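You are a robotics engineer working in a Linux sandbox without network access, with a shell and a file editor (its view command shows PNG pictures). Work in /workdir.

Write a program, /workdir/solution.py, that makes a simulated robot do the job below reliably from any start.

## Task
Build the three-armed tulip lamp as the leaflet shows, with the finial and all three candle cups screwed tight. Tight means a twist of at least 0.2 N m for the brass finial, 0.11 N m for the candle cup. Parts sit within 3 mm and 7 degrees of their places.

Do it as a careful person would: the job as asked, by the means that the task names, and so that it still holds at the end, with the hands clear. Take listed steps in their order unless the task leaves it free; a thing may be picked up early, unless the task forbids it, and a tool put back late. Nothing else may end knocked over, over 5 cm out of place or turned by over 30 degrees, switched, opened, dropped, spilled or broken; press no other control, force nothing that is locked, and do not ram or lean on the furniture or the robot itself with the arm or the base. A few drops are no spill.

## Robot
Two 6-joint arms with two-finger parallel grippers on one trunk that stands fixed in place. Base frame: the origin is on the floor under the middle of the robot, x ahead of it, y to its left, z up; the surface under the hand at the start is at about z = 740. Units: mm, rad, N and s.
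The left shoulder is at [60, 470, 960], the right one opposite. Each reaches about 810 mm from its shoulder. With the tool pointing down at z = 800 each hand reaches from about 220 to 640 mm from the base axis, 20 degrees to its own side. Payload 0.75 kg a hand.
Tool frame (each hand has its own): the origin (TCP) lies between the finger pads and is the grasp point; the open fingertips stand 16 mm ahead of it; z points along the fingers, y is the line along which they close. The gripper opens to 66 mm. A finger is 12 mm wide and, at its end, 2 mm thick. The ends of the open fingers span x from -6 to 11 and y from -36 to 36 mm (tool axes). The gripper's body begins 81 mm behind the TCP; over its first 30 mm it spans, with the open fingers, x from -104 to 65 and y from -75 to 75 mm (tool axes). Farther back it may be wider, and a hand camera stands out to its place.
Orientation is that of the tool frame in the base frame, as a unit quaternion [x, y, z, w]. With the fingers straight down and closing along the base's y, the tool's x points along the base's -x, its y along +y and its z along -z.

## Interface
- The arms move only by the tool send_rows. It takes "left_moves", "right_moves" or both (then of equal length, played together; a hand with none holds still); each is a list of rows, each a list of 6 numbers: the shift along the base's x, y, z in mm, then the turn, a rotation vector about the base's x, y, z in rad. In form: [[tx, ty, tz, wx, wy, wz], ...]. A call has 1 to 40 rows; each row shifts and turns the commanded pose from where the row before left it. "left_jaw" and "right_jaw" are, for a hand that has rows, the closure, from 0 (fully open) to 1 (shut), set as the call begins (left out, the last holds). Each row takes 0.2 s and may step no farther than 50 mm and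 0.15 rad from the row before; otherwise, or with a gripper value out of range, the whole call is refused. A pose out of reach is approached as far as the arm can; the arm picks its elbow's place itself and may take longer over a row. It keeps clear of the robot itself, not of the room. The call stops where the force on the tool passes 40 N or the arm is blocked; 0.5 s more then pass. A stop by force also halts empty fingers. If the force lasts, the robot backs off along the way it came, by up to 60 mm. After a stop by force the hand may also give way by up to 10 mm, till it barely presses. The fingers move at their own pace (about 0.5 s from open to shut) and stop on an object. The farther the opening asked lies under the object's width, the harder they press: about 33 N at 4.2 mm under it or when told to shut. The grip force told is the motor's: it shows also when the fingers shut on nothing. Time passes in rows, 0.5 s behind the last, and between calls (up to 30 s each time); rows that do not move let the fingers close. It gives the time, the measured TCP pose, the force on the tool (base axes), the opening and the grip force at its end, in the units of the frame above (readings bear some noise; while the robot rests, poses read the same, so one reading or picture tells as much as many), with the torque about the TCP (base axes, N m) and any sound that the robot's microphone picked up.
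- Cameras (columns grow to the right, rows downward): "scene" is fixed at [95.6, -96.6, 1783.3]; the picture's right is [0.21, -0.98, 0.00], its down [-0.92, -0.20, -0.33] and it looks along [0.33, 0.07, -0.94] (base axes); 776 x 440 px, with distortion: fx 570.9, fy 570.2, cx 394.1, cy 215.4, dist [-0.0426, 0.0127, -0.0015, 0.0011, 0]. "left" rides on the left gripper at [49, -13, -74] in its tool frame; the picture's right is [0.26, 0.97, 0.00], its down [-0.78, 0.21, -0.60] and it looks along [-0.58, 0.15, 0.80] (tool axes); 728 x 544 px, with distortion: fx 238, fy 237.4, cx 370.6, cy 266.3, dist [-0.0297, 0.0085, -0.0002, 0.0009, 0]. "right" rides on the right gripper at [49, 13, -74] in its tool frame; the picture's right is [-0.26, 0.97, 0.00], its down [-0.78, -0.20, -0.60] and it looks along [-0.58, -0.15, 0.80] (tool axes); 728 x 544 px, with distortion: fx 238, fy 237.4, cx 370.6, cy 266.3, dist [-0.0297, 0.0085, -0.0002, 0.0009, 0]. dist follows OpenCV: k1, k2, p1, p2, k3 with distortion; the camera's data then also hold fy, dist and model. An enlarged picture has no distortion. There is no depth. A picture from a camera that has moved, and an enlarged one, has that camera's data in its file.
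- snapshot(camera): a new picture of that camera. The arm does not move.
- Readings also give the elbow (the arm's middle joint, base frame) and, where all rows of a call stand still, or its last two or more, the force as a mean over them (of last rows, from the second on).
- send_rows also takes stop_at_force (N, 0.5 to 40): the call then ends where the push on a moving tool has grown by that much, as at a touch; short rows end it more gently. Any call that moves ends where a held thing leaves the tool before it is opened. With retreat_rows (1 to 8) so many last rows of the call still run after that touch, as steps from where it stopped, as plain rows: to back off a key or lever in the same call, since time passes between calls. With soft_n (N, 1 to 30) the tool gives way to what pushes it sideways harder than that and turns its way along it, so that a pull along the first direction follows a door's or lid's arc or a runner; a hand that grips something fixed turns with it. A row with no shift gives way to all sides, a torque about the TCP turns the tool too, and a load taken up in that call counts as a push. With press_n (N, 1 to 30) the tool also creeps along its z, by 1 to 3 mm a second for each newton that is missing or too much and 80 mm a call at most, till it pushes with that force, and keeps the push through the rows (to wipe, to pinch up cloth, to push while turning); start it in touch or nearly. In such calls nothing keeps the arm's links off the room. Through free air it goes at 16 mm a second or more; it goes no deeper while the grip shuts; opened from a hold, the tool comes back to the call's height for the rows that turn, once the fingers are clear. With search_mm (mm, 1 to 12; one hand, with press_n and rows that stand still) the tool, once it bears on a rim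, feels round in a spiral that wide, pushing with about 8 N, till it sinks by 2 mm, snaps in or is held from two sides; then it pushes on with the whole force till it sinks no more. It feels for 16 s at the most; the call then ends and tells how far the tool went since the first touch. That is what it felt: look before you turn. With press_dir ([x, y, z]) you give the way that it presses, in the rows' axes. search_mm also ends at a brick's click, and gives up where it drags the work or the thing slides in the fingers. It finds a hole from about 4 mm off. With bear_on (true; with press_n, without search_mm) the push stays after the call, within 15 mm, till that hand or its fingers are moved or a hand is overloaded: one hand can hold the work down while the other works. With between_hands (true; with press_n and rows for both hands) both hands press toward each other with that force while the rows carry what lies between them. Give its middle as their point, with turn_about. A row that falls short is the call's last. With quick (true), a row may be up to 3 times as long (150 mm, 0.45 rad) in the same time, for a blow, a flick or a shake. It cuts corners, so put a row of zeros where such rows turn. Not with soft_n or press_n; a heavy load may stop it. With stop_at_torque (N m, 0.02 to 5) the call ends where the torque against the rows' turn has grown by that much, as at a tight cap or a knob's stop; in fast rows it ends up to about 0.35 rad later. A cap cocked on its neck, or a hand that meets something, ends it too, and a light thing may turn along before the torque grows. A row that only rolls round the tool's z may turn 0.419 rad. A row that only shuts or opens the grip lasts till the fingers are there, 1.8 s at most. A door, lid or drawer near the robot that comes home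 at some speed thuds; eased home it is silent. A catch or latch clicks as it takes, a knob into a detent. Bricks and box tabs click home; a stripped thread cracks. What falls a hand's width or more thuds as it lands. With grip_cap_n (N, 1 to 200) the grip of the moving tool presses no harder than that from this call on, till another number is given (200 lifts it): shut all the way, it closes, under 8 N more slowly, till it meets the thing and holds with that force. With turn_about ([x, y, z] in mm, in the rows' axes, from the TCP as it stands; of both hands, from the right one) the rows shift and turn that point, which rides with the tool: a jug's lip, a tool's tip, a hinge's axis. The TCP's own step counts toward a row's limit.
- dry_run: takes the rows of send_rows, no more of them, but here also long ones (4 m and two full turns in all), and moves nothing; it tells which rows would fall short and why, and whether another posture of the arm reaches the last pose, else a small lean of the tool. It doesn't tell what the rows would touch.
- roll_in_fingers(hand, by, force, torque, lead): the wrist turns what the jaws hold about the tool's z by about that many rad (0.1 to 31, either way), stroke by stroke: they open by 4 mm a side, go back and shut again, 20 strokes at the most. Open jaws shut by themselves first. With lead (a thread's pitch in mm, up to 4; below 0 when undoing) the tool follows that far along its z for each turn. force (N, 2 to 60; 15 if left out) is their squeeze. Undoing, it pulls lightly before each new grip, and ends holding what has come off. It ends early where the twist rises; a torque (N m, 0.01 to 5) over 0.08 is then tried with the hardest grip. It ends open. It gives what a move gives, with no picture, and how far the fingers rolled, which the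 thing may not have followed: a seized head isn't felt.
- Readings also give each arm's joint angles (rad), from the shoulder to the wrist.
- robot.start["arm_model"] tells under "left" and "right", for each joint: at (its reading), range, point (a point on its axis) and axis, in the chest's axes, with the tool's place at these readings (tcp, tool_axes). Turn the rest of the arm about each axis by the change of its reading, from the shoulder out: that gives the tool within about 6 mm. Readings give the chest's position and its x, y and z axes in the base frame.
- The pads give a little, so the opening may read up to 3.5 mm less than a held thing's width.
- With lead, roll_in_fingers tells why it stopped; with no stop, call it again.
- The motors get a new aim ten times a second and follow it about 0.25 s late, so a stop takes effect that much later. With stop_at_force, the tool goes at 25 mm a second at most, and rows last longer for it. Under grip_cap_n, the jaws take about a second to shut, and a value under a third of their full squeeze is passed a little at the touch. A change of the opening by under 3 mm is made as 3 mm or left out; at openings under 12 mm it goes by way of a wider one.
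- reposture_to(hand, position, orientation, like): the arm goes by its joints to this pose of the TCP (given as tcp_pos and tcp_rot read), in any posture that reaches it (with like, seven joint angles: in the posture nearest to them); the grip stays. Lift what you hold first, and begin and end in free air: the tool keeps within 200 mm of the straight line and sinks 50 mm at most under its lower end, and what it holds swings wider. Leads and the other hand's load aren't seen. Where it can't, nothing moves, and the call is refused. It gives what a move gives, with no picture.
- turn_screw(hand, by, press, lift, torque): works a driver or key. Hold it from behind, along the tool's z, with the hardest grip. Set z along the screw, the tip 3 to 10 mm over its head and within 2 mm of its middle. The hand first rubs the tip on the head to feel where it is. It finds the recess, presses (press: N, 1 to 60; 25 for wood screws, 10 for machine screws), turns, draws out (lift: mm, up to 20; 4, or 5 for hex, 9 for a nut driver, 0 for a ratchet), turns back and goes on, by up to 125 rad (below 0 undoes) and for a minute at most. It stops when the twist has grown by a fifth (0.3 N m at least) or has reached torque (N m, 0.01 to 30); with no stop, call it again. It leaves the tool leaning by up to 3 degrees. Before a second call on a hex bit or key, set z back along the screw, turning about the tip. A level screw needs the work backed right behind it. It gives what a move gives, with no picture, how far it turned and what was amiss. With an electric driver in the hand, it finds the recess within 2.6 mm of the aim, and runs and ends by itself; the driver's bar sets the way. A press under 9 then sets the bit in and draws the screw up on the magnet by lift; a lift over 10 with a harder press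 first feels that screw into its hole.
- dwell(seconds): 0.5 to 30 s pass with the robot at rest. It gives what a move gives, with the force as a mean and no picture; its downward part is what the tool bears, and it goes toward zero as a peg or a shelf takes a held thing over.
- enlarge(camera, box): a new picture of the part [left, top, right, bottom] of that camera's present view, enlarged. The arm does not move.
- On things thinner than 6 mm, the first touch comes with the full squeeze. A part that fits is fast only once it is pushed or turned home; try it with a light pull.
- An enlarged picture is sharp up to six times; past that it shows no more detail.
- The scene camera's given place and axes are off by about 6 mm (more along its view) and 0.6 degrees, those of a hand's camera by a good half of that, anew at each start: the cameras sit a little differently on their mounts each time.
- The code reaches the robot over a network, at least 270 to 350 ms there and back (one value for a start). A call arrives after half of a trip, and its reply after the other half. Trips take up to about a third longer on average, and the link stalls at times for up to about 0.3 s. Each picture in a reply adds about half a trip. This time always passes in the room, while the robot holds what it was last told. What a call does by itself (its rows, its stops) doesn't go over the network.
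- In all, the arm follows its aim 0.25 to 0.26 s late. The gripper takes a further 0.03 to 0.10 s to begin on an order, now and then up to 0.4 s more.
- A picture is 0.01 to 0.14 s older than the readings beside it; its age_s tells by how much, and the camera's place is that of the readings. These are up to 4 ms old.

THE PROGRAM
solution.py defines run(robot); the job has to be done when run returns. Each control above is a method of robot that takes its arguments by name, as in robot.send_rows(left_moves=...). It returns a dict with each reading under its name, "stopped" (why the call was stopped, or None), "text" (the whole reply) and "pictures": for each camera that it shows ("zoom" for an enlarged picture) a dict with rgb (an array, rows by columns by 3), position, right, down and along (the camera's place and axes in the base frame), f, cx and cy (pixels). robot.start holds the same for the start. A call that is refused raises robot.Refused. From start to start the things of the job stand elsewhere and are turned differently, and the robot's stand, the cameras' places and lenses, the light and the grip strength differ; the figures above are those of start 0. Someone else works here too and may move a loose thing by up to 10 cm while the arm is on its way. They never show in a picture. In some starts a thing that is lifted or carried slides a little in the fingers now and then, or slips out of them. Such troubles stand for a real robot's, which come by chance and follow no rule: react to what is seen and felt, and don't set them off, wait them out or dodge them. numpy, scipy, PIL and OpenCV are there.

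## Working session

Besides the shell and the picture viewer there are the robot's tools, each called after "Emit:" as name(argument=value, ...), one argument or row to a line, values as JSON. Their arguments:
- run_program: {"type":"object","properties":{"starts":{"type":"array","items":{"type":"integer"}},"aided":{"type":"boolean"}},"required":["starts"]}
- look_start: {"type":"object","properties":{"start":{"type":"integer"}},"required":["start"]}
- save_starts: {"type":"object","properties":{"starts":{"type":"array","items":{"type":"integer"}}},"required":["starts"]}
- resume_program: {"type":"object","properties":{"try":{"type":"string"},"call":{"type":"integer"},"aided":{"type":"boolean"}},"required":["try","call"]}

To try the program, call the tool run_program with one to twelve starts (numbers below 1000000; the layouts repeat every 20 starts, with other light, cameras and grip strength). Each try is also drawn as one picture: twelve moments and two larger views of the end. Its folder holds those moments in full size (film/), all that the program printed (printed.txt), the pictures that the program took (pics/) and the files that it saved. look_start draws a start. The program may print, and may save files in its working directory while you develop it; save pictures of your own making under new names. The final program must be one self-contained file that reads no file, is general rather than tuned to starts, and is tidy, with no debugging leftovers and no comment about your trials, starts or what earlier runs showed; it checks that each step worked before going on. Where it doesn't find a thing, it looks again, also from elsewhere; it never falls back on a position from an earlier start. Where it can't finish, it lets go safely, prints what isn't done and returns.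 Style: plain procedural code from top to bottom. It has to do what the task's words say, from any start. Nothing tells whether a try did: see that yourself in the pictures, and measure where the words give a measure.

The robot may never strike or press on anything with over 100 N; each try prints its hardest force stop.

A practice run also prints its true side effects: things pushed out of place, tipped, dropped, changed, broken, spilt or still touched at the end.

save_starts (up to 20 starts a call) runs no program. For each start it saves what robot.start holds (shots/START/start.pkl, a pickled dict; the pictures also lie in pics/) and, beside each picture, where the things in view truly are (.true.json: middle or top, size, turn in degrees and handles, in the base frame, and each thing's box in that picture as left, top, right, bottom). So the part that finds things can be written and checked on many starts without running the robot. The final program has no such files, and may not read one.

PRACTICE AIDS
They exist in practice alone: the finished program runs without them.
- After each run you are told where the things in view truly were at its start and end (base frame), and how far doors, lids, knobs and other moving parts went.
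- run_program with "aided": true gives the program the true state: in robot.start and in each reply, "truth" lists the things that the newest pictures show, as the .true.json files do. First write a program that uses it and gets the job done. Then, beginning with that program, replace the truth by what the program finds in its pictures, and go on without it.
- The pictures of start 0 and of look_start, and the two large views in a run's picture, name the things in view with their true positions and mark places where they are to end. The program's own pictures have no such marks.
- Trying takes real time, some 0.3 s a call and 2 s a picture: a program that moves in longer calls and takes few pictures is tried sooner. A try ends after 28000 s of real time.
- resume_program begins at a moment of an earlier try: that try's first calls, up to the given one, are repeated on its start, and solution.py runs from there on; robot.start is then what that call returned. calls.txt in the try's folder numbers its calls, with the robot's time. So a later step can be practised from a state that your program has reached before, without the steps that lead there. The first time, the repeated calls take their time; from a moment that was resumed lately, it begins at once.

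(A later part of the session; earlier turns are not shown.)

View /workdir/v/a.png

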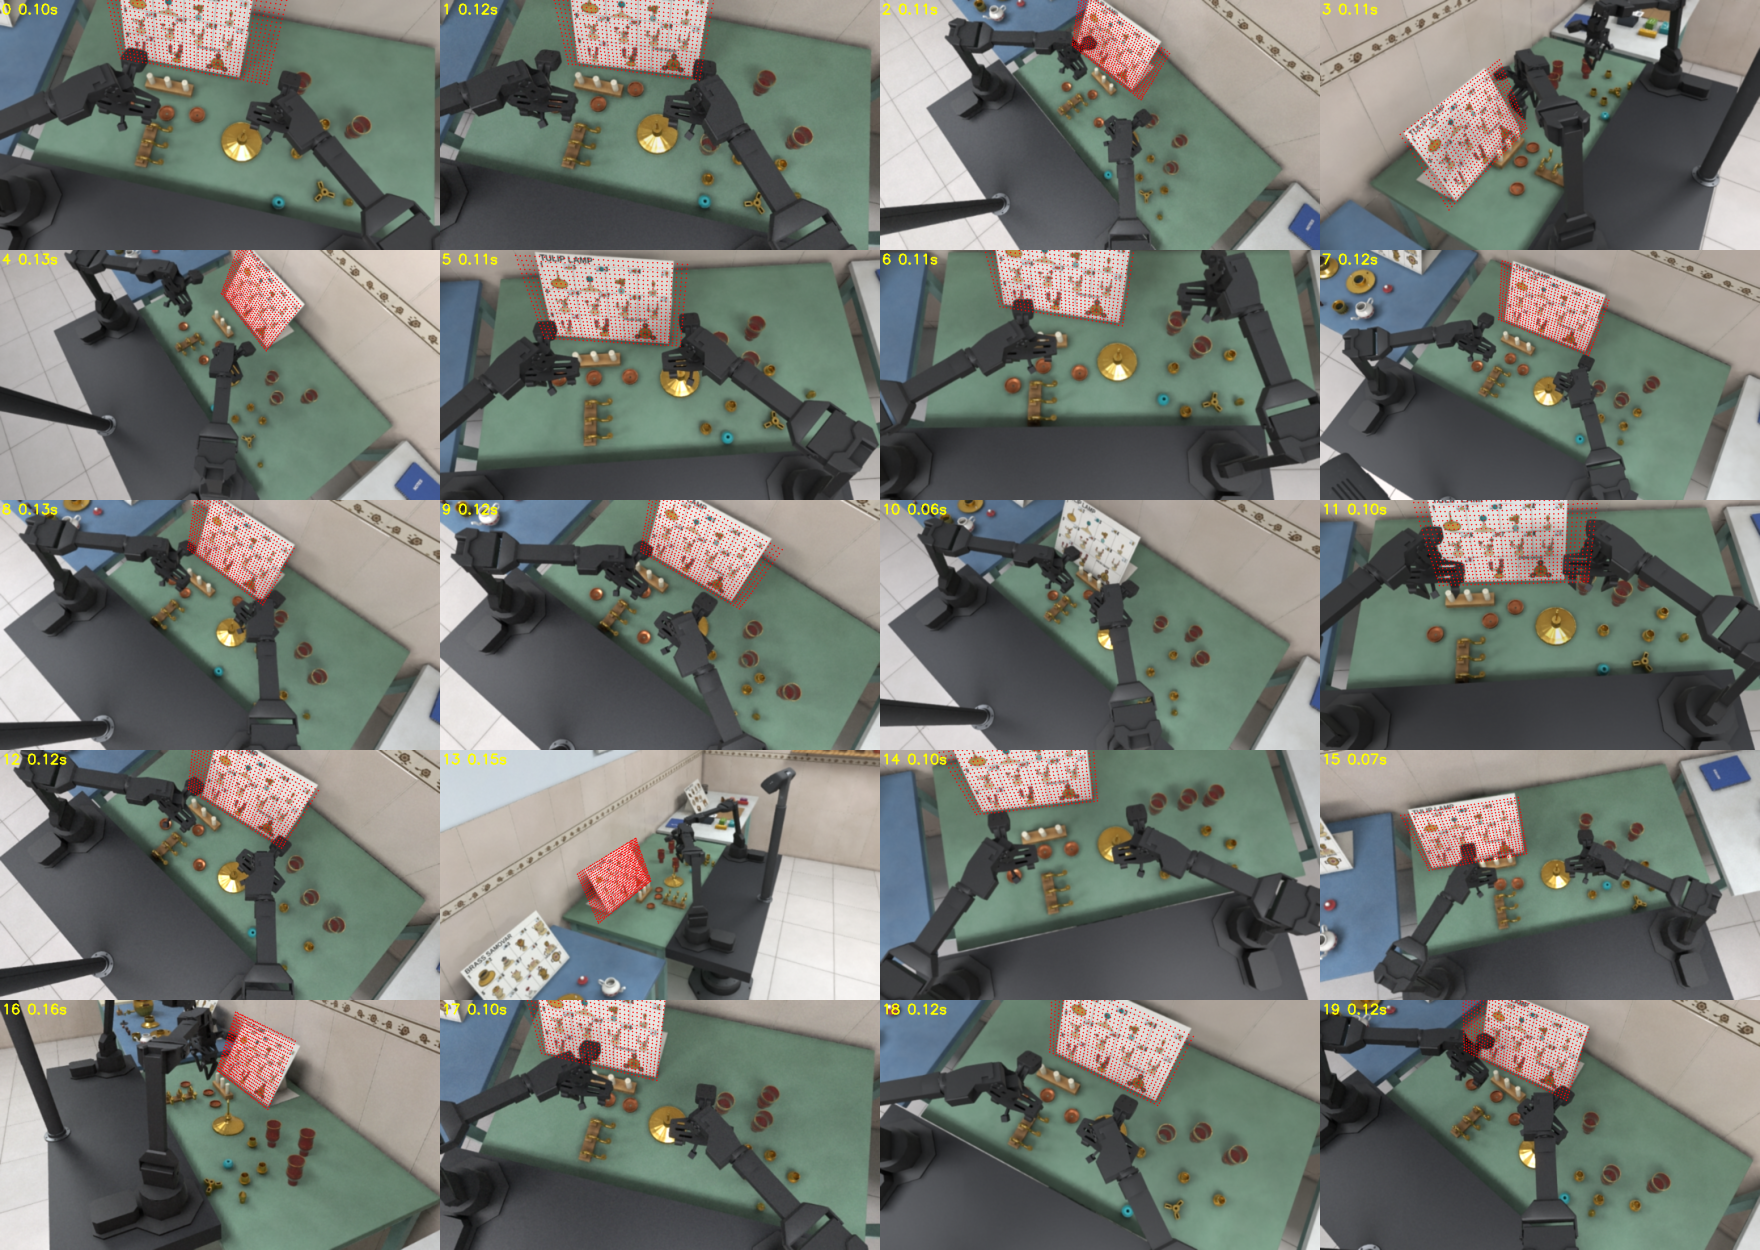

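```bash
cd /workdir && wc -l src/*.py && cat src/h_job.py
```

```text
   106 src/a_geom.py
   161 src/b_shapes.py
   101 src/base0.py
   197 src/c_fit.py
   157 src/c_fit_old.py
   137 src/d_parts.py
   233 src/e_arm.py
    22 src/exp1.py
    14 src/exp2.py
    25 src/exp3.py
    23 src/exp4.py
    68 src/exp5.py
    58 src/exp6.py
    12 src/exp7.py
   339 src/f_see.py
   201 src/g_plan.py
   712 src/h_job.py
    21 src/logwrap.py
     4 src/resume_state.py
    47 src/x1.py
    52 src/x2.py
    22 src/x3.py
     2 src/x4.py
    49 src/x5.py
   131 src/z_dev.py
  2894 total


# ---------------------------------------------------------------- looking round

# Where the hands look from: x, y (mirrored for the left hand), z, azimuth and tilt in degrees.
LOOKOUTS = [(360, -200, 960, 50, 0), (300, -330, 960, 0, 0), (480, -260, 990, 0, -10), (480, -460, 990, -20, -10),
            (300, -400, 960, 110, -10), (330, -480, 960, -40, 0), (330, -100, 960, 60, -10), (470, -150, 990, 20, -10),
            (280, -230, 960, -60, 0), (560, -350, 990, 20, 0), (270, -170, 960, 110, -10)]


def go_to_lookout(world, hand, k):
    x, y, z, yaw, tilt = LOOKOUTS[k]
    mirror = -np.sign(hand['points'][1, 1])
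    T = pose((x, mirror * y, z), pointing_down(deg(mirror * yaw), deg(tilt)))
    points, hulls = obstacles(world), moving_hulls(hand)
    while clearance(hulls, T, points) < 25:
        T = raised(T, 20)
    if np.linalg.norm(miss_of(hand, T)) > 15:
        travel(world, hand, within_reach(hand, T, None)[0])


def look_round(world, hand, kinds=tuple(PARTS)):
    """Checks the known things against a whole picture, and looks in it for the missing ones."""
    view = photograph(world, hand)
    review(world, hand, view)
    search(world, hand, view, kinds)


def survey(world, side, kinds, least=0):
    """Looks from one place after the other until no part of these kinds is missing."""
    hand = take_turn(world, side)
    for k in range(len(LOOKOUTS)):
        if k >= least and not any(missing(world, kind) for kind in kinds):
            break
        try:
            go_to_lookout(world, hand, k)
        except Trouble:
            continue
        look_round(world, hand, kinds)


def find_all(world):
    """Looks for all missing parts, first with the hand on whose side they belong."""
    for choice, side in product((0, 1), world['hands']):
        kinds = [kind for kind in PARTS if missing(world, kind) and sides_for(kind)[choice] == side]
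        if kinds:
            survey(world, side, kinds)


# ---------------------------------------------------------------- picking up and putting down

def clear_above(T, thing, gap):
    """The pose T, raised till the fingertips are that far over the top of a thing."""
    return raised(T, cloud_of(thing)[:, 2].max() - lowest(gripper_hulls(66), T) + gap)


def shut_on(hand, kind, grip, squeeze):
    relax(hand)
    set_jaw(hand, 0, squeeze)
    if not -3.5 - 0.06 * grip['width'] < hand['width'] - grip['width'] < 3:
        raise Trouble(f'the fingers have not closed on the {kind}')
    hand['grip'] = grip


def gripping(hand):
    return hand['width'] > 0.7 * hand['grip']['width'] - 2


def check_grip(world, hand):
    """Finds how the held part lies in the fingers now; it may have slid."""
    held, pad = hand['held'], hand['grip']['pad']
    if not gripping(hand):
        raise Trouble(f"the {held['kind']} has slipped out of the fingers")
    loosen(world, [held], (0.1, 0.05, 0.2, 0.001, 0.003, 0.001), pad)
    for margin, spread, least in ((10, (2, 0.3, 4, 0.03, 0.1, 0.02), 0.3), (30, (5, 0.5, 8, 0.1, 0.3, 0.05), 0.4)):
        view = photograph(world, hand, carry(tool_pose(hand), cloud_of(held)), margin)
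        if observe_moved(world, hand, view, held, [held], spread, pad, least):
            break


def reach_for(world, hand, thing, grip, goal=None, rise=0.0):
    """Takes a close look at a thing and shuts the fingers on it in that grip, or in another that suits its goal."""
    kind = thing['kind']
    set_jaw(hand, 66)
    travel(world, hand, vantage(world, hand, clear_above(thing['pose'] @ grip['pose'], thing, 22), [thing]))
    look_round(world, hand)
    if not known(world, thing) or not observe(world, hand, photograph(world, hand, cloud_of(thing)), thing, 0.3):
        raise Trouble(f'the {kind} is no longer where it was')
    set_jaw(hand, opening(grip))
    T = thing['pose'] @ grip['pose']
    if np.isinf(awkwardness(hand, T, 40, moving_hulls(hand), obstacles(world, [thing]))) or not permitted(hand, T):
        grip = choose_grip(world, hand, thing, goal, rise)
        if grip is None:
            raise Trouble(f'the {kind} cannot be taken as planned')
        set_jaw(hand, opening(grip))
        T = thing['pose'] @ grip['pose']
    T = raised(T, max(TABLE + 1 - lowest(moving_hulls(hand), T), 0))
    travel(world, hand, clear_above(T, thing, 14))
    if opening(grip) < grip['width'] + 11.5:
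        close_in(hand, clear_above(T, thing, 3), 1.5, grip['pad'])
    elif -miss_of(hand, T)[2] > 30:
        move(hand, raised(T, 22), 8)
    close_in(hand, T, 1.0, grip['pad'])
    shut_on(hand, kind, grip, PARTS[kind]['squeeze'])


def pick_up(world, hand, thing, grip, goal, rise):
    """Grips a loose thing, which counts as held from now on."""
    reach_for(world, hand, thing, grip, goal, rise)
    grip, in_hand = hand['grip'], inv(tool_pose(hand)) @ thing['pose']
    in_hand[1, 3] -= carry(in_hand @ grip['pose'], grip['pad'])[1]
    if in_rack(thing):
        thing['state'] = 'rack'
    else:
        forget(world, thing)
    hand['held'] = enter(world, thing['kind'], 'held', in_hand, np.zeros(6))
    loosen(world, [hand['held']], (0.5, 0.25, 0.6, 0.006, 0.008, 0.015), grip['pad'])
    check_grip(world, hand)


def lift(world, hand):
    """Draws the held part up off the table or out of its rack."""
    T = tool_pose(hand)
    for height in (10, 20, 32):
        move(hand, raised(T, height), 6, free=False)
        if -miss_of(hand, T)[2] < height - 16:
            move(hand, T, 6, free=False)
            raise Trouble(f"the {hand['held']['kind']} is stuck")
    check_grip(world, hand)


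def lower(hand, T, entry, end, push):
    """Lowers the tool in short steps over the pose T till it is down to end or held up. The soft arm presses with
    a few newtons before it counts as held up, and harder, by push, once it is well below the entry."""
    height = -miss_of(hand, T)[2]
    while True:
        height -= 5.5
        move(hand, raised(T, height), 4, free=False)
        reached = -miss_of(hand, T)[2]
        firm = push if end + 1 < reached < entry - 5 else 4
        if reached > height + firm or hand['load'] > 10 + firm or reached < end - 4:
            return reached


def draw_off(hand, thing):
    """Opens the fingers and draws them off a part."""
    set_jaw(hand, opening(hand['grip']))
    move(hand, within_reach(hand, clear_above(tool_pose(hand), thing, 14), hand['q'])[0], 10)
    set_jaw(hand, 66)


def part_with(world, hand, state, T, spread, base=None):
    """The held part counts from now on as standing at the pose T."""
    held, hand['held'] = hand['held'], None
    forget(world, held)
    return enter(world, held['kind'], state, T, spread, base)


def leave_standing(world, hand, goal):
    """Lets go of the held part, which rests at about the goal, and looks where it is."""
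    kind = hand['held']['kind']
    relax(hand)
    T = pose(np.r_[(tool_pose(hand) @ hand['held']['pose'])[:2, 3], goal[2, 3]], goal[:3, :3])
    for rack in things_of(world, 'rack'):
        if np.linalg.norm(rack['pose'][:3, 3] - T[:3, 3]) < 10:
            forget(world, rack)
    thing = part_with(world, hand, 'loose', T, (2.5, 2.5, *loose_spread(kind, T)[2:]))
    draw_off(hand, thing)
    travel(world, hand, vantage(world, hand, raised(tool_pose(hand), 15), [thing]))
    if not observe(world, hand, photograph(world, hand, cloud_of(thing)), thing):
        forget(world, thing)
        raise Trouble(f'the {kind} has not stayed where it was put')
    return thing


def in_the_way(world, kind, xy, margin=0.0):
    """Whether a loose part would be hit there by the foot on its way, or be out of reach under the lamp's arms."""
    site = np.array(world['site'][:2])
    way = [at for foot in things_of(world, 'loose', 'foot') for at in np.linspace(foot['pose'][:2, 3], site, 20)]
    return np.linalg.norm(np.array(way + [site]) - xy, axis=1).min() < PARTS['foot']['radius'] + PARTS[kind]['radius'] + 10 + margin or \
        kind in ('pan', 'cup', 'candle', 'shade') and np.linalg.norm(xy - site) < 155 + margin


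def free_spots(world, hand, kind, near):
    """A few places on the table with room all round, in easy reach of this hand and of that which is to fit the part.
    Their x axis points away from this hand's shoulder."""
    points, shoulder, fitter = obstacles(world)[:, :2], hand['points'][1, :2], world['hands'][PARTS[kind]['side']]['points'][1, :2]
    options = []
    for xy in map(np.array, product(np.arange(250, 540, 15), np.arange(*world['span'], 15))):
        reach = np.linalg.norm(xy - shoulder)
        if reach > 260 and not in_the_way(world, kind, xy, 20):
            room = np.linalg.norm(points - xy, axis=1).min() - PARTS[kind]['radius']
            strain = 0.3 * max(reach - 460, 0) + 0.3 * max(np.linalg.norm(xy - fitter) - 520, 0) + 0.03 * np.linalg.norm(xy - near[:2])
            options += [(min(room, 90) - strain, *xy, np.arctan2(*(xy - shoulder)[::-1]))] * bool(room > 30)
    spots = []
    for _, x, y, bearing in sorted(options, reverse=True):
        if len(spots) < 3 and all(np.linalg.norm(spot[:2, 3] - (x, y)) > 70 for spot in spots):
            spots.append(upright(x, y, 0, bearing))
    return spots


def resting_places(world, hand, kind, near):
    """The poses in which a part may be put down, the most upright first; for an arm first those in its rack."""
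    places = [rack['pose'] for rack in things_of(world, 'rack', 'arm')
              if kind == 'arm' and not rack.get('missed') and vacant(world, kind, rack['pose'])]
    spots = free_spots(world, hand, kind, near)
    return places + [spot @ resting(kind, R) for R in [np.eye(3)] * (kind != 'arm') + PARTS[kind]['falls'] for spot in spots]


def put_down(world, hand, places):
    """Lowers the held part to the first of these places that it can be brought to, and lets go of it."""
    held = hand['held']
    spin, goal = next(((spin, goal) for goal in places if (spin := best_spin(world, hand, goal, 45)) is not None), (None, None))
    if goal is None:
        raise Trouble(f"there is no place to put the {held['kind']} down")
    travel(world, hand, raised(goal @ spin @ inv(held['pose']), 42))
    check_grip(world, hand)
    T = goal @ spin @ inv(held['pose'])
    close_in(hand, raised(T, 22), 1.0, hand['grip']['pad'])
    if lower(hand, T, 19, 0, 4) > 10:
        for rack in things_of(world, 'rack', held['kind']):
            rack['missed'] = rack.get('missed') or np.linalg.norm(rack['pose'][:3, 3] - goal[:3, 3]) < 10
        raise Trouble(f"the {held['kind']} does not come to rest")
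    return leave_standing(world, hand, goal @ spin)


def look_closer(world, thing):
    """Makes sure from close by how a fallen part lies, and which way round; gives it as it is known then."""
    kind, middle = thing['kind'], middle_of(thing)
    hand = take_turn(world, min(world['hands'], key=lambda side: np.linalg.norm(middle - world['hands'][side]['points'][1])))
    travel(world, hand, viewpoint(world, hand, thing))
    view, way = photograph(world, hand), unit(carry(inv(camera_pose(hand)), middle))
    forget(world, thing)
    candidates = [(1, kind, upright(*middle, yaw) @ pose(-middle) @ thing['pose']) for yaw in (0, np.pi)]
    found = confirm(world, hand, view, candidates + [guess for stance in stances(world, kind) for guess in guesses(world, hand, view, kind, stance, way)])
    if found is None:
        raise Trouble(f'the {kind} is no longer where it was')
    found['tries'] = thing.get('tries', 0)
    return found


def rearrange(world, thing):
    """Moves a loose part to a free place within reach, with either hand, and rights it as far as one move can."""
    kind = thing['kind']
    options = [(side, goal) for side in sides_for(kind) for goal in resting_places(world, world['hands'][side], kind, middle_of(thing))
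               if lean_of(goal) < lean_of(thing['pose']) + 0.2]
    for side, goal in sorted(options, key=lambda option: round(lean_of(option[1]), 1)):
        if np.linalg.norm(middle_of(thing) - world['hands'][side]['points'][1]) > 830:
            continue
        hand = take_turn(world, side)
        grip = choose_grip(world, hand, thing, goal, 50)
        if grip:
            pick_up(world, hand, thing, grip, goal, 50)
            lift(world, hand)
            return put_down(world, hand, [goal] + resting_places(world, hand, kind, goal[:3, 3]))
    raise Trouble(f'there is no way to take the {kind}')


# ---------------------------------------------------------------- building

# In the leaflet's order: the part that carries a part, its seat there, the parts that show where that is, and its play.
SEATS = {'bead': ('foot', (0, 0, 60), ('foot',), (0.4, 0.4, 0.2, 0.002, 0.002, 0.001)),
         'hub': ('foot', (0, 0, 88), ('foot', 'bead'), (0.4, 0.4, 0.2, 0.003, 0.003, 0.04)),
         'finial': ('foot', (0, 0, 120), ('hub', 'foot'), (0.2, 0.2, 0.4, 0.002, 0.002, 0.001)),
         'arm': ('hub', (24, 0, 20), ('hub',), (0.5, 0.5, 0.3, 0.015, 0.015, 0.025)),
         'pan': ('arm', (71, 0, 21), ('arm',), (0.4, 0.4, 0.3, 0.004, 0.004, 0.001)),
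         'cup': ('arm', (71, 0, 24), ('pan', 'arm'), (0.2, 0.2, 0.4, 0.003, 0.003, 0.001)),
         'candle': ('cup', (0, 0, 16), ('cup', 'pan'), (0.5, 0.5, 1.0, 0.02, 0.02, 0.001)),
         'shade': ('cup', (0, 0, 16), ('cup', 'pan', 'candle'), (0.8, 0.8, 0.5, 0.01, 0.01, 0.001))}


def built(world, kind, branch=0):
    """The part of this kind on that branch of the lamp, or on its stem; None if there is none yet."""
    return next((thing for thing in things_of(world, 'built', kind) if PARTS[kind]['count'] == 1 or thing['branch'] == branch), None)


def seat_of(world, kind, branch):
    base, at = SEATS[kind][:2]
    return built(world, base, branch)['pose'] @ upright(0, 0, 0, branch * deg(120) if kind == 'arm' else 0) @ pose(at)


def seated(world, kind, branch, T):
    """The pose in its seat that a part takes from the pose T nearby."""
    seat, period = seat_of(world, kind, branch), PARTS[kind]['period'] or 0.001
    return seat @ upright(0, 0, 0, period * np.rint(yaw_of(inv(seat) @ T) / period))


def marks_of(world, kind, branch):
    return [built(world, mark, branch) for mark in SEATS[kind][2]]


def with_riders(world, thing):
    """A part of the lamp and, if it is an arm, all that it carries."""
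    riders = [built(world, kind, thing['branch']) for kind in ('pan', 'cup', 'candle', 'shade') if thing['kind'] == 'arm']
    return [thing] + [rider for rider in riders if rider]


def off_seat(world, kind, branch, T):
< truncated lines 326-408 >
...e(f'the {kind} does not go into its place')


def leave_on_lamp(world, hand, branch):
    """Stops pressing; the held part now belongs to the lamp."""
    kind, at = hand['held']['kind'], tool_pose(hand) @ hand['held']['pose']
    above = off_seat(world, kind, branch, at)[1]
    T = raised(seated(world, kind, branch, at), PARTS[kind]['thread'] or above * (above > 2.5))
    relax(hand)
    thing = part_with(world, hand, 'built', T, SEATS[kind][3], built(world, SEATS[kind][0], branch))
    thing['branch'] = branch
    loosen(world, things_of(world, 'built'), (0.5, 0.5, 0, 0, 0, 0.008), built(world, 'foot')['pose'][:3, 3])
    return thing


def screw_grip(hand, thing, wrist):
    """The pose in which the tool holds a screw from straight above, with the wrist's last joint at that angle."""
    T = thing['pose'] @ PARTS[thing['kind']]['grips'][0]['pose']
    T = T @ upright(0, 0, 0, yaw_of(inv(T) @ tool_pose(hand)) - hand['q'][5])
    q = joints_for(hand, T, hand['q'] * (1, 1, 1, 1, 1, 0))
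    return T @ upright(0, 0, 0, wrist - (0 if q is None else q[5]))


def take_again(world, hand, thing, wrist, squeeze):
    """Opens the fingers, winds the wrist back to that angle and grips the screw anew."""
    kind, grip = thing['kind'], PARTS[thing['kind']]['grips'][0]
    off = difference(screw_grip(hand, thing, hand['q'][5]), tool_pose(hand))
    set_jaw(hand, opening(grip))
    if np.linalg.norm(off[:3]) < 15 and np.linalg.norm(off[3:5]) < 0.08:
        move(hand, raised(tool_pose(hand), 8), 8, free=False)
        roll(hand, wrist - hand['q'][5], 2)
    else:
        back_off(world, hand)
        travel(world, hand, clear_above(screw_grip(hand, thing, wrist), thing, 10))
    if not any(look_at_lamp(world, hand, marks_of(world, kind, thing['branch']), thing)):
        raise Trouble(f'the {kind} is not where it was')
    T = screw_grip(hand, thing, hand['q'][5])
    close_in(hand, T, 1.8)
    shut_on(hand, kind, grip, squeeze)
    return T


def tighten(hand, T, needed):
    """Turns the gripped screw in small steps while bearing down on it, so that the lamp stays put;
    tells whether it took well more than the needed twist, beyond the wrist's own friction."""
    move(hand, raised(T, -10), 5, free=False)
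    felt, wanted = [0.0, 0.0], needed + 0.085
    while len(felt) < 32 and np.mean(felt[-2:]) < wanted:
        roll(hand, 0.03 if felt[-1] < wanted else 0.005, 2)
        felt.append(hand['twist'] - 0.035)
    roll(hand, -felt[-1] / 10)
    relax(hand, 2)
    return np.mean(felt[-2:]) >= wanted or np.mean(sorted(felt)[-4:]) > needed + 0.045


def stroke(world, hand, thing, slowly):
    """Turns a screw with a light grip; tells whether it ran freely all the way."""
    span = 1.9 if slowly else 2.7
    take_again(world, hand, thing, -span, 15 if slowly else 12)
    relax(hand, 4)
    start = hand['q'][5]
    ran = roll(hand, min(span - start, 2 * span), pace=0.1 if slowly else 0.4, stop_at_torque=0.07)
    thing['pose'] = raised(thing['pose'], -(hand['q'][5] - start) / (2 * np.pi))
    loosen(world, [thing], (0, 0, 0.3, 0, 0, 0), thing['pose'][:3, 3])
    return ran


def screw(world, hand, thing):
    """Runs a part down its thread, stroke by stroke and the last ones slowly, and tightens it."""
    kind = thing['kind']

    def height():
        return off_seat(world, kind, thing['branch'], thing['pose'])[1]
    for _ in range(18):
        if not stroke(world, hand, thing, height() < 1.5) or height() < -1.2:
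            T = take_again(world, hand, thing, -1.0, 200)
            if height() < 2.5 and tighten(hand, T, PARTS[kind]['tight']):
                thing['tight'] = True
                return
    raise Trouble(f'the {kind} does not get tight')


def press_home(world, hand, thing):
    """Grips a part that has stuck above its seat and pushes it down."""
    kind, grip = thing['kind'], choose_grip(world, hand, thing)
    if grip is None:
        raise Trouble(f'the {kind} cannot be reached to press it home')
    reach_for(world, hand, thing, grip)
    seat = seated(world, kind, thing['branch'], thing['pose'])
    lower(hand, seat @ hand['grip']['pose'], np.inf, 0, PARTS[kind]['push'])
    relax(hand)
    shift, stack = seat @ inv(thing['pose']), with_riders(world, thing)
    for other in stack:
        other['pose'] = shift @ other['pose']
    loosen(world, stack, SEATS[kind][3], seat[:3, 3])
    draw_off(hand, thing)


def fetch(world, kind, seat):
    """Lifts a loose part of this kind for its seat, after moving it to a better place if need be; gives the hand.
    It takes first one that has not been tried yet, stands upright, is clear of the robot and near the seat."""
    loose, rise = things_of(world, 'loose', kind), PARTS[kind]['entry'] + 25
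    if not loose:
        raise Trouble(f'no {kind} is found')
    thing = min(loose, key=lambda thing: (thing.get('tries', 0), fallen(thing['pose']), middle_of(thing)[0] < 240,
                                          np.linalg.norm(middle_of(thing) - seat[:3, 3])))
    thing['tries'] = thing.get('tries', 0) + 1
    if fallen(thing['pose']):
        thing = look_closer(world, thing)
    for _ in range(4):
        for side in sides_for(kind) if kind == 'arm' or not fallen(thing['pose']) else ():
            hand = take_turn(world, side)
            grip = choose_grip(world, hand, thing, seat, rise)
            if grip:
                pick_up(world, hand, thing, grip, seat, rise)
                lift(world, hand)
                return hand
        thing = rearrange(world, thing)
    raise Trouble(f'the {kind} cannot be brought to the lamp')


def mount(world, kind, branch):
    """Fits a part to the lamp, going on from wherever an earlier attempt has left it."""
    part, thing = PARTS[kind], built(world, kind, branch)
    hand = next((hand for hand in world['hands'].values() if hand['held']), None)
    fresh = thing is None
    if fresh:
        hand = take_turn(world, hand['side']) if hand else fetch(world, kind, seat_of(world, kind, branch))
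        insert(world, hand, branch)
        thing = leave_on_lamp(world, hand, branch)
        if not part['thread'] or hand['side'] != part['side']:
            draw_off(hand, thing)
    if part['thread'] or not fresh:
        hand = take_turn(world, part['side'])
    for attempt in range(3):
        if part['thread'] and (attempt or not thing.get('tight')):
            screw(world, hand, thing)
            draw_off(hand, thing)
        elif attempt:
            press_home(world, hand, thing)
        if not inspect(world, hand, thing):
            if len(with_riders(world, thing)) == 1 and not thing.get('tight'):
                forget(world, thing)
            raise Trouble(f'the {kind} is not seen in its place')
        if thing['sound']:
            look_round(world, hand)
            if kind == 'cup':
                inspect(world, hand, built(world, 'arm', branch))
            elif kind == 'finial' or not open_places(world):
                find_lamp(world, hand)
            return
    raise Trouble(f'the {kind} does not sit in its place')


def choose_site(world):
    """Where the lamp is to stand, and the direction of its first arm, so that both hands reach all its studs."""
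    fixed = np.vstack([cloud_of(thing) for thing in things_of(world, 'loose', 'arm')] + [carry(T, P) for P, T in racks(world)])
    left, right = (world['hands'][side]['points'][1, :2] for side in ('left', 'right'))
    options = []
    for x, y, yaw in product((265, 280, 295), np.arange(-140, 20, 5), deg(np.arange(15, 100, 5))):
        around = yaw + deg([0, 120, 240])
        studs = (x, y) + 95 * np.c_[np.cos(around), np.sin(around)]
        far_left, far_right = (np.linalg.norm(studs - shoulder, axis=1).max() for shoulder in (left, right))
        cramped = np.linalg.norm(fixed[:, :2] - (x, y), axis=1).min() < PARTS['foot']['radius'] + 16
        options.append((cramped, far_left + 5 * max(far_right - 550, 0), (x, y, yaw)))
    return min(options)[2]


def take_stock(world):
    """Calibrates the hands' cameras, finds all parts and chooses the lamp's site."""
    for side in ('left', 'right'):
        hand, views = take_turn(world, side), []
        for k in (1, 0):
            go_to_lookout(world, hand, k)
            views.append(photograph(world, hand))
        find_mount(hand, views)
        survey(world, side, [kind for kind in PARTS if PARTS[kind]['side'] == side], 5)
    find_all(world)
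    if missing(world, 'foot') or not racks(world):
        raise Trouble('the foot or the racks are not found')
    across = [middle_of(thing)[1] for thing in world['things']]
    world['span'], world['site'] = (min(across), max(across) + 10), choose_site(world)


def place_foot(world):
    """Clears the site and slides the heavy foot there, taking some of its weight."""
    if missing(world, 'foot'):
        raise Trouble('the foot is not found')
    for thing in things_of(world, 'loose'):
        if thing['kind'] != 'foot' and known(world, thing) and not in_rack(thing) and in_the_way(world, thing['kind'], middle_of(thing)[:2]):
            rearrange(world, thing)
    hand, (x, y, yaw) = take_turn(world, 'right'), world['site']
    foot, goal = next(iter(things_of(world, 'loose', 'foot')), None), upright(x, y, TABLE, yaw)
    grip = foot and choose_grip(world, hand, foot, goal, 80)
    if not grip:
        raise Trouble('there is no way to take the foot')
    pick_up(world, hand, foot, grip, goal, 80)
    spin = best_spin(world, hand, goal, 60)
    if spin is None:
        raise Trouble('the foot is held so that it cannot be put in its place')
    slide_to(hand, goal @ spin @ inv(hand['held']['pose']))
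    check_grip(world, hand)
    leave_standing(world, hand, goal).update(state='built', branch=0, sound=True)


def slide_to(hand, T):
    """Slides what the tool grips over the table, taking some of its weight."""
    move(hand, raised(tool_pose(hand), 7), 4, free=False)
    move(hand, raised(T, 7), 8, free=False)
    move(hand, T, 4, free=False)


def astray(world):
    """The shift and the clockwise turn that would bring the lamp back to its site, if it is too far off for the hands."""
    hub = built(world, 'hub')['pose']
    shift, spun = world['site'][:2] - hub[:2, 3], wrap(yaw_of(hub) - world['site'][2], deg(120))
    if np.linalg.norm(shift) > 20 or abs(spun) > 0.2:
        return shift, 0.0 if abs(spun) < 0.1 else spun % deg(120)
    return None


def shift_lamp(world, shift, angle):
    """Slides and turns the lamp by its tight finial, the way that tightens it."""
    hand, finial, axis = take_turn(world, 'right'), built(world, 'finial'), built(world, 'foot')['pose'][:3, 3]
    world['shifts'] += 1
    change = upright(*(axis + np.r_[shift, 0]), -angle) @ pose(-axis)
    slide_to(hand, change @ take_again(world, hand, finial, -angle / 2, 200))
    relax(hand)
    for thing in things_of(world, 'built'):
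        thing['pose'] = change @ thing['pose']
    draw_off(hand, finial)
    find_lamp(world, hand)


def next_step(world):
    """Does the next step; of three like ones, that farthest from the hand, so that the others are not in its way."""
    kind, holding = open_places(world)[0][0], things_of(world, 'held')
    if world['site'] is None:
        take_stock(world)
    elif kind == 'foot':
        place_foot(world)
    elif kind in ('arm', 'pan', 'cup', 'candle') and world['shifts'] < 3 and astray(world) and not holding:
        shift_lamp(world, *astray(world))
    else:
        shoulder = world['hands'][PARTS[kind]['side']]['points'][1]
        branches = [branch for other, branch in open_places(world) if other == kind and not (holding and built(world, kind, branch))]
        mount(world, kind, max(branches, key=lambda k: np.linalg.norm(seat_of(world, kind, k)[:3, 3] - shoulder)))


# ---------------------------------------------------------------- when something has gone wrong

def free_hand(world, hand, keep_arm=False):
    """Gets a hand clear of everything and has it put down what it still holds."""
    held = hand['held']
    if held:
        set_jaw(hand, 0, PARTS[held['kind']]['squeeze'])
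        if not gripping(hand):
            forget(world, held)
            hand['held'] = None
        elif held['kind'] == 'foot':
            leave_standing(world, hand, resting('foot'))
    if not hand['held'] and hand['width'] < 63:
        relax(hand)
        set_jaw(hand, min(hand['width'] + 12, 66))
    back_off(world, hand)
    if not hand['held']:
        set_jaw(hand, 66)
    elif not (keep_arm and held['kind'] == 'arm'):
        kind, at = held['kind'], tool_pose(hand) @ held['pose']
        as_held = [spot @ resting(kind, at[:3, :3]) for spot in free_spots(world, hand, kind, at[:3, 3])]
        put_down(world, hand, resting_places(world, hand, kind, at[:3, 3]) + as_held)


def find_in_place(world, hand):
    """Looks whether the missing part that is next to be fitted has dropped into a seat."""
    kind = open_places(world)[0][0]
    for branch in range(PARTS[kind]['count']):
        if kind in SEATS and missing(world, kind) and not built(world, kind, branch):
            T = raised(seat_of(world, kind, branch), PARTS[kind]['thread'])
            thing = enter(world, kind, 'built', T, SEATS[kind][3], built(world, SEATS[kind][0], branch))
            thing['branch'] = branch
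            if not inspect(world, hand, thing, 0.45):
                forget(world, thing)


def recover(world, failures):
    """Frees the hands after a step that went wrong, and finds out where things are now."""
    hand = world['hands'][world['turn']]
    free_hand(world, hand, keep_arm=failures == 1)
    look_round(world, hand)
    if built(world, 'foot'):
        find_lamp(world, hand)
    if not hand['held']:
        find_all(world)
        if open_places(world):
            find_in_place(world, take_turn(world, sides_for(open_places(world)[0][0])[0]))


def withdraw(world):
    """Leaves the hands empty and clear of everything."""
    for hand in world['hands'].values():
        for _ in range(3):
            try:
                free_hand(world, hand)
                park(world, hand)
                break
            except (Trouble, hand['robot'].Refused) as trouble:
                print(trouble)


def build(world):
    """Does one step after the other; after a step that went wrong it finds out how things stand and goes on."""
    failures, steps = 0, 0
    while open_places(world) and failures < 7 and steps < 70:
        steps += 1
        try:
            if failures:
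                recover(world, failures)
            if open_places(world):
                next_step(world)
            failures = 0
        except (Trouble, world['hands']['left']['robot'].Refused) as trouble:
            print(f'{trouble}; looking again')
            failures += 1


def run(robot):
    world = new_world(robot)
    build(world)
    withdraw(world)
    left = [kind for kind, _ in open_places(world)]
    print('Not done: ' + ', '.join(left) if left else 'The lamp is built.')
```

```bash
cd /workdir && sed -n 322,412p src/h_job.py
```

```text
        return seen, False
    return seen, observe_moved(world, hand, view, fresh, with_riders(world, fresh), (0.7, 0.7, 4, 0.05, 0.05, 0.02), fresh['pose'][:3, 3], least)


def inspect(world, hand, thing, least=0.3):
    """Looks at a part of the lamp and notes whether it sits in its place; tells whether it is seen at all."""
    kind, branch = thing['kind'], thing['branch']
    marks = marks_of(world, kind, branch)
    for near in [True] * bool(np.linalg.norm(middle_of(thing) - tool_pose(hand)[:3, 3]) < 100) + [False]:
        travel(world, hand, vantage(world, hand, raised(tool_pose(hand), 5), [thing]) if near else viewpoint(world, hand, thing, marks[:1]))
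        if look_at_lamp(world, hand, marks, thing, least)[1]:
            beside, above = off_seat(world, kind, branch, thing['pose'])
            thing['sound'] = beside < 2.5 and above < 2 and thing.get('tight', not PARTS[kind]['thread'])
            return True
    return False


def find_lamp(world, hand):
    """Finds the lamp again after it may have been pushed or turned, and checks that its arms are still home."""
    foot, hub, arms, lamp = built(world, 'foot'), built(world, 'hub'), things_of(world, 'built', 'arm'), things_of(world, 'built')
    travel(world, hand, viewpoint(world, hand, hub or foot))
    view = photograph(world, hand)
    for shift in (12, 45):
        if observe_moved(world, hand, view, foot, lamp, (shift, shift, 0, 0, 0, 0.05), foot['pose'][:3, 3]):
            break
    if hub:
        observe_moved(world, hand, view, hub, lamp, (0, 0, 0, 0, 0, 0.2 if arms else 0.45), foot['pose'][:3, 3])
    for arm in arms:
        inspect(world, hand, arm)


def press_in(world, hand, branch, T):
    """Lowers the held part toward its seat, at which the tool has the pose T; tells whether it can be left there."""
    kind, part = hand['held']['kind'], PARTS[hand['held']['kind']]
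    lower(hand, T, part['entry'], part['thread'], part['push'])
    check_grip(world, hand)
    beside, above = off_seat(world, kind, branch, tool_pose(hand) @ hand['held']['pose'])
    return beside < 5 and -6 < above < (0.6 * part['entry'] + 0.4 * part['thread'] if part['push'] > 5 or part['thread'] else 2.5)


def insert(world, hand, branch):
    """Brings the held part into its seat (a screw: onto the start of its thread, with the wrist wound back)."""
    held = hand['held']
    kind, part = held['kind'], PARTS[held['kind']]
    entry, marks = part['entry'], marks_of(world, kind, branch)
    spin = best_spin(world, hand, seat_of(world, kind, branch), entry + 21, -2.4 if part['thread'] else None)
    if spin is None:
        raise Trouble(f'the {kind} is held so that it cannot be put in its place')
    for _ in range(5):
        travel(world, hand, vantage(world, hand, raised(seat_of(world, kind, branch) @ spin @ inv(held['pose']), entry + 22), marks))
        check_grip(world, hand)
        if not look_at_lamp(world, hand, marks)[0]:
            raise Trouble(f'the place for the {kind} is not seen')
        T = seat_of(world, kind, branch) @ spin @ inv(held['pose'])
        travel(world, hand, within_reach(hand, raised(T, entry + 24), None)[0])
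        close_in(hand, raised(T, entry + 2.5), 0.8, carry(held['pose'], (0, 0, part['cloud'][:, 2].min())))
        if press_in(world, hand, branch, T):
            return
        move(hand, raised(T, entry + 12), 8, free=False)
    raise Trouble(f'the {kind} does not go into its place')


def leave_on_lamp(world, hand, branch):
    """Stops pressing; the held part now belongs to the lamp."""
    kind, at = hand['held']['kind'], tool_pose(hand) @ hand['held']['pose']
    above = off_seat(world, kind, branch, at)[1]
    T = raised(seated(world, kind, branch, at), PARTS[kind]['thread'] or above * (above > 2.5))
    relax(hand)
    thing = part_with(world, hand, 'built', T, SEATS[kind][3], built(world, SEATS[kind][0], branch))
    thing['branch'] = branch
    loosen(world, things_of(world, 'built'), (0.5, 0.5, 0, 0, 0, 0.008), built(world, 'foot')['pose'][:3, 3])
    return thing


def screw_grip(hand, thing, wrist):
    """The pose in which the tool holds a screw from straight above, with the wrist's last joint at that angle."""
    T = thing['pose'] @ PARTS[thing['kind']]['grips'][0]['pose']
    T = T @ upright(0, 0, 0, yaw_of(inv(T) @ tool_pose(hand)) - hand['q'][5])
    q = joints_for(hand, T, hand['q'] * (1, 1, 1, 1, 1, 0))
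    return T @ upright(0, 0, 0, wrist - (0 if q is None else q[5]))


def take_again(world, hand, thing, wrist, squeeze):
    """Opens the fingers, winds the wrist back to that angle and grips the screw anew."""
    kind, grip = thing['kind'], PARTS[thing['kind']]['grips'][0]
    off = difference(screw_grip(hand, thing, hand['q'][5]), tool_pose(hand))
    set_jaw(hand, opening(grip))
    if np.linalg.norm(off[:3]) < 15 and np.linalg.norm(off[3:5]) < 0.08:
        move(hand, raised(tool_pose(hand), 8), 8, free=False)
        roll(hand, wrist - hand['q'][5], 2)
    else:
```

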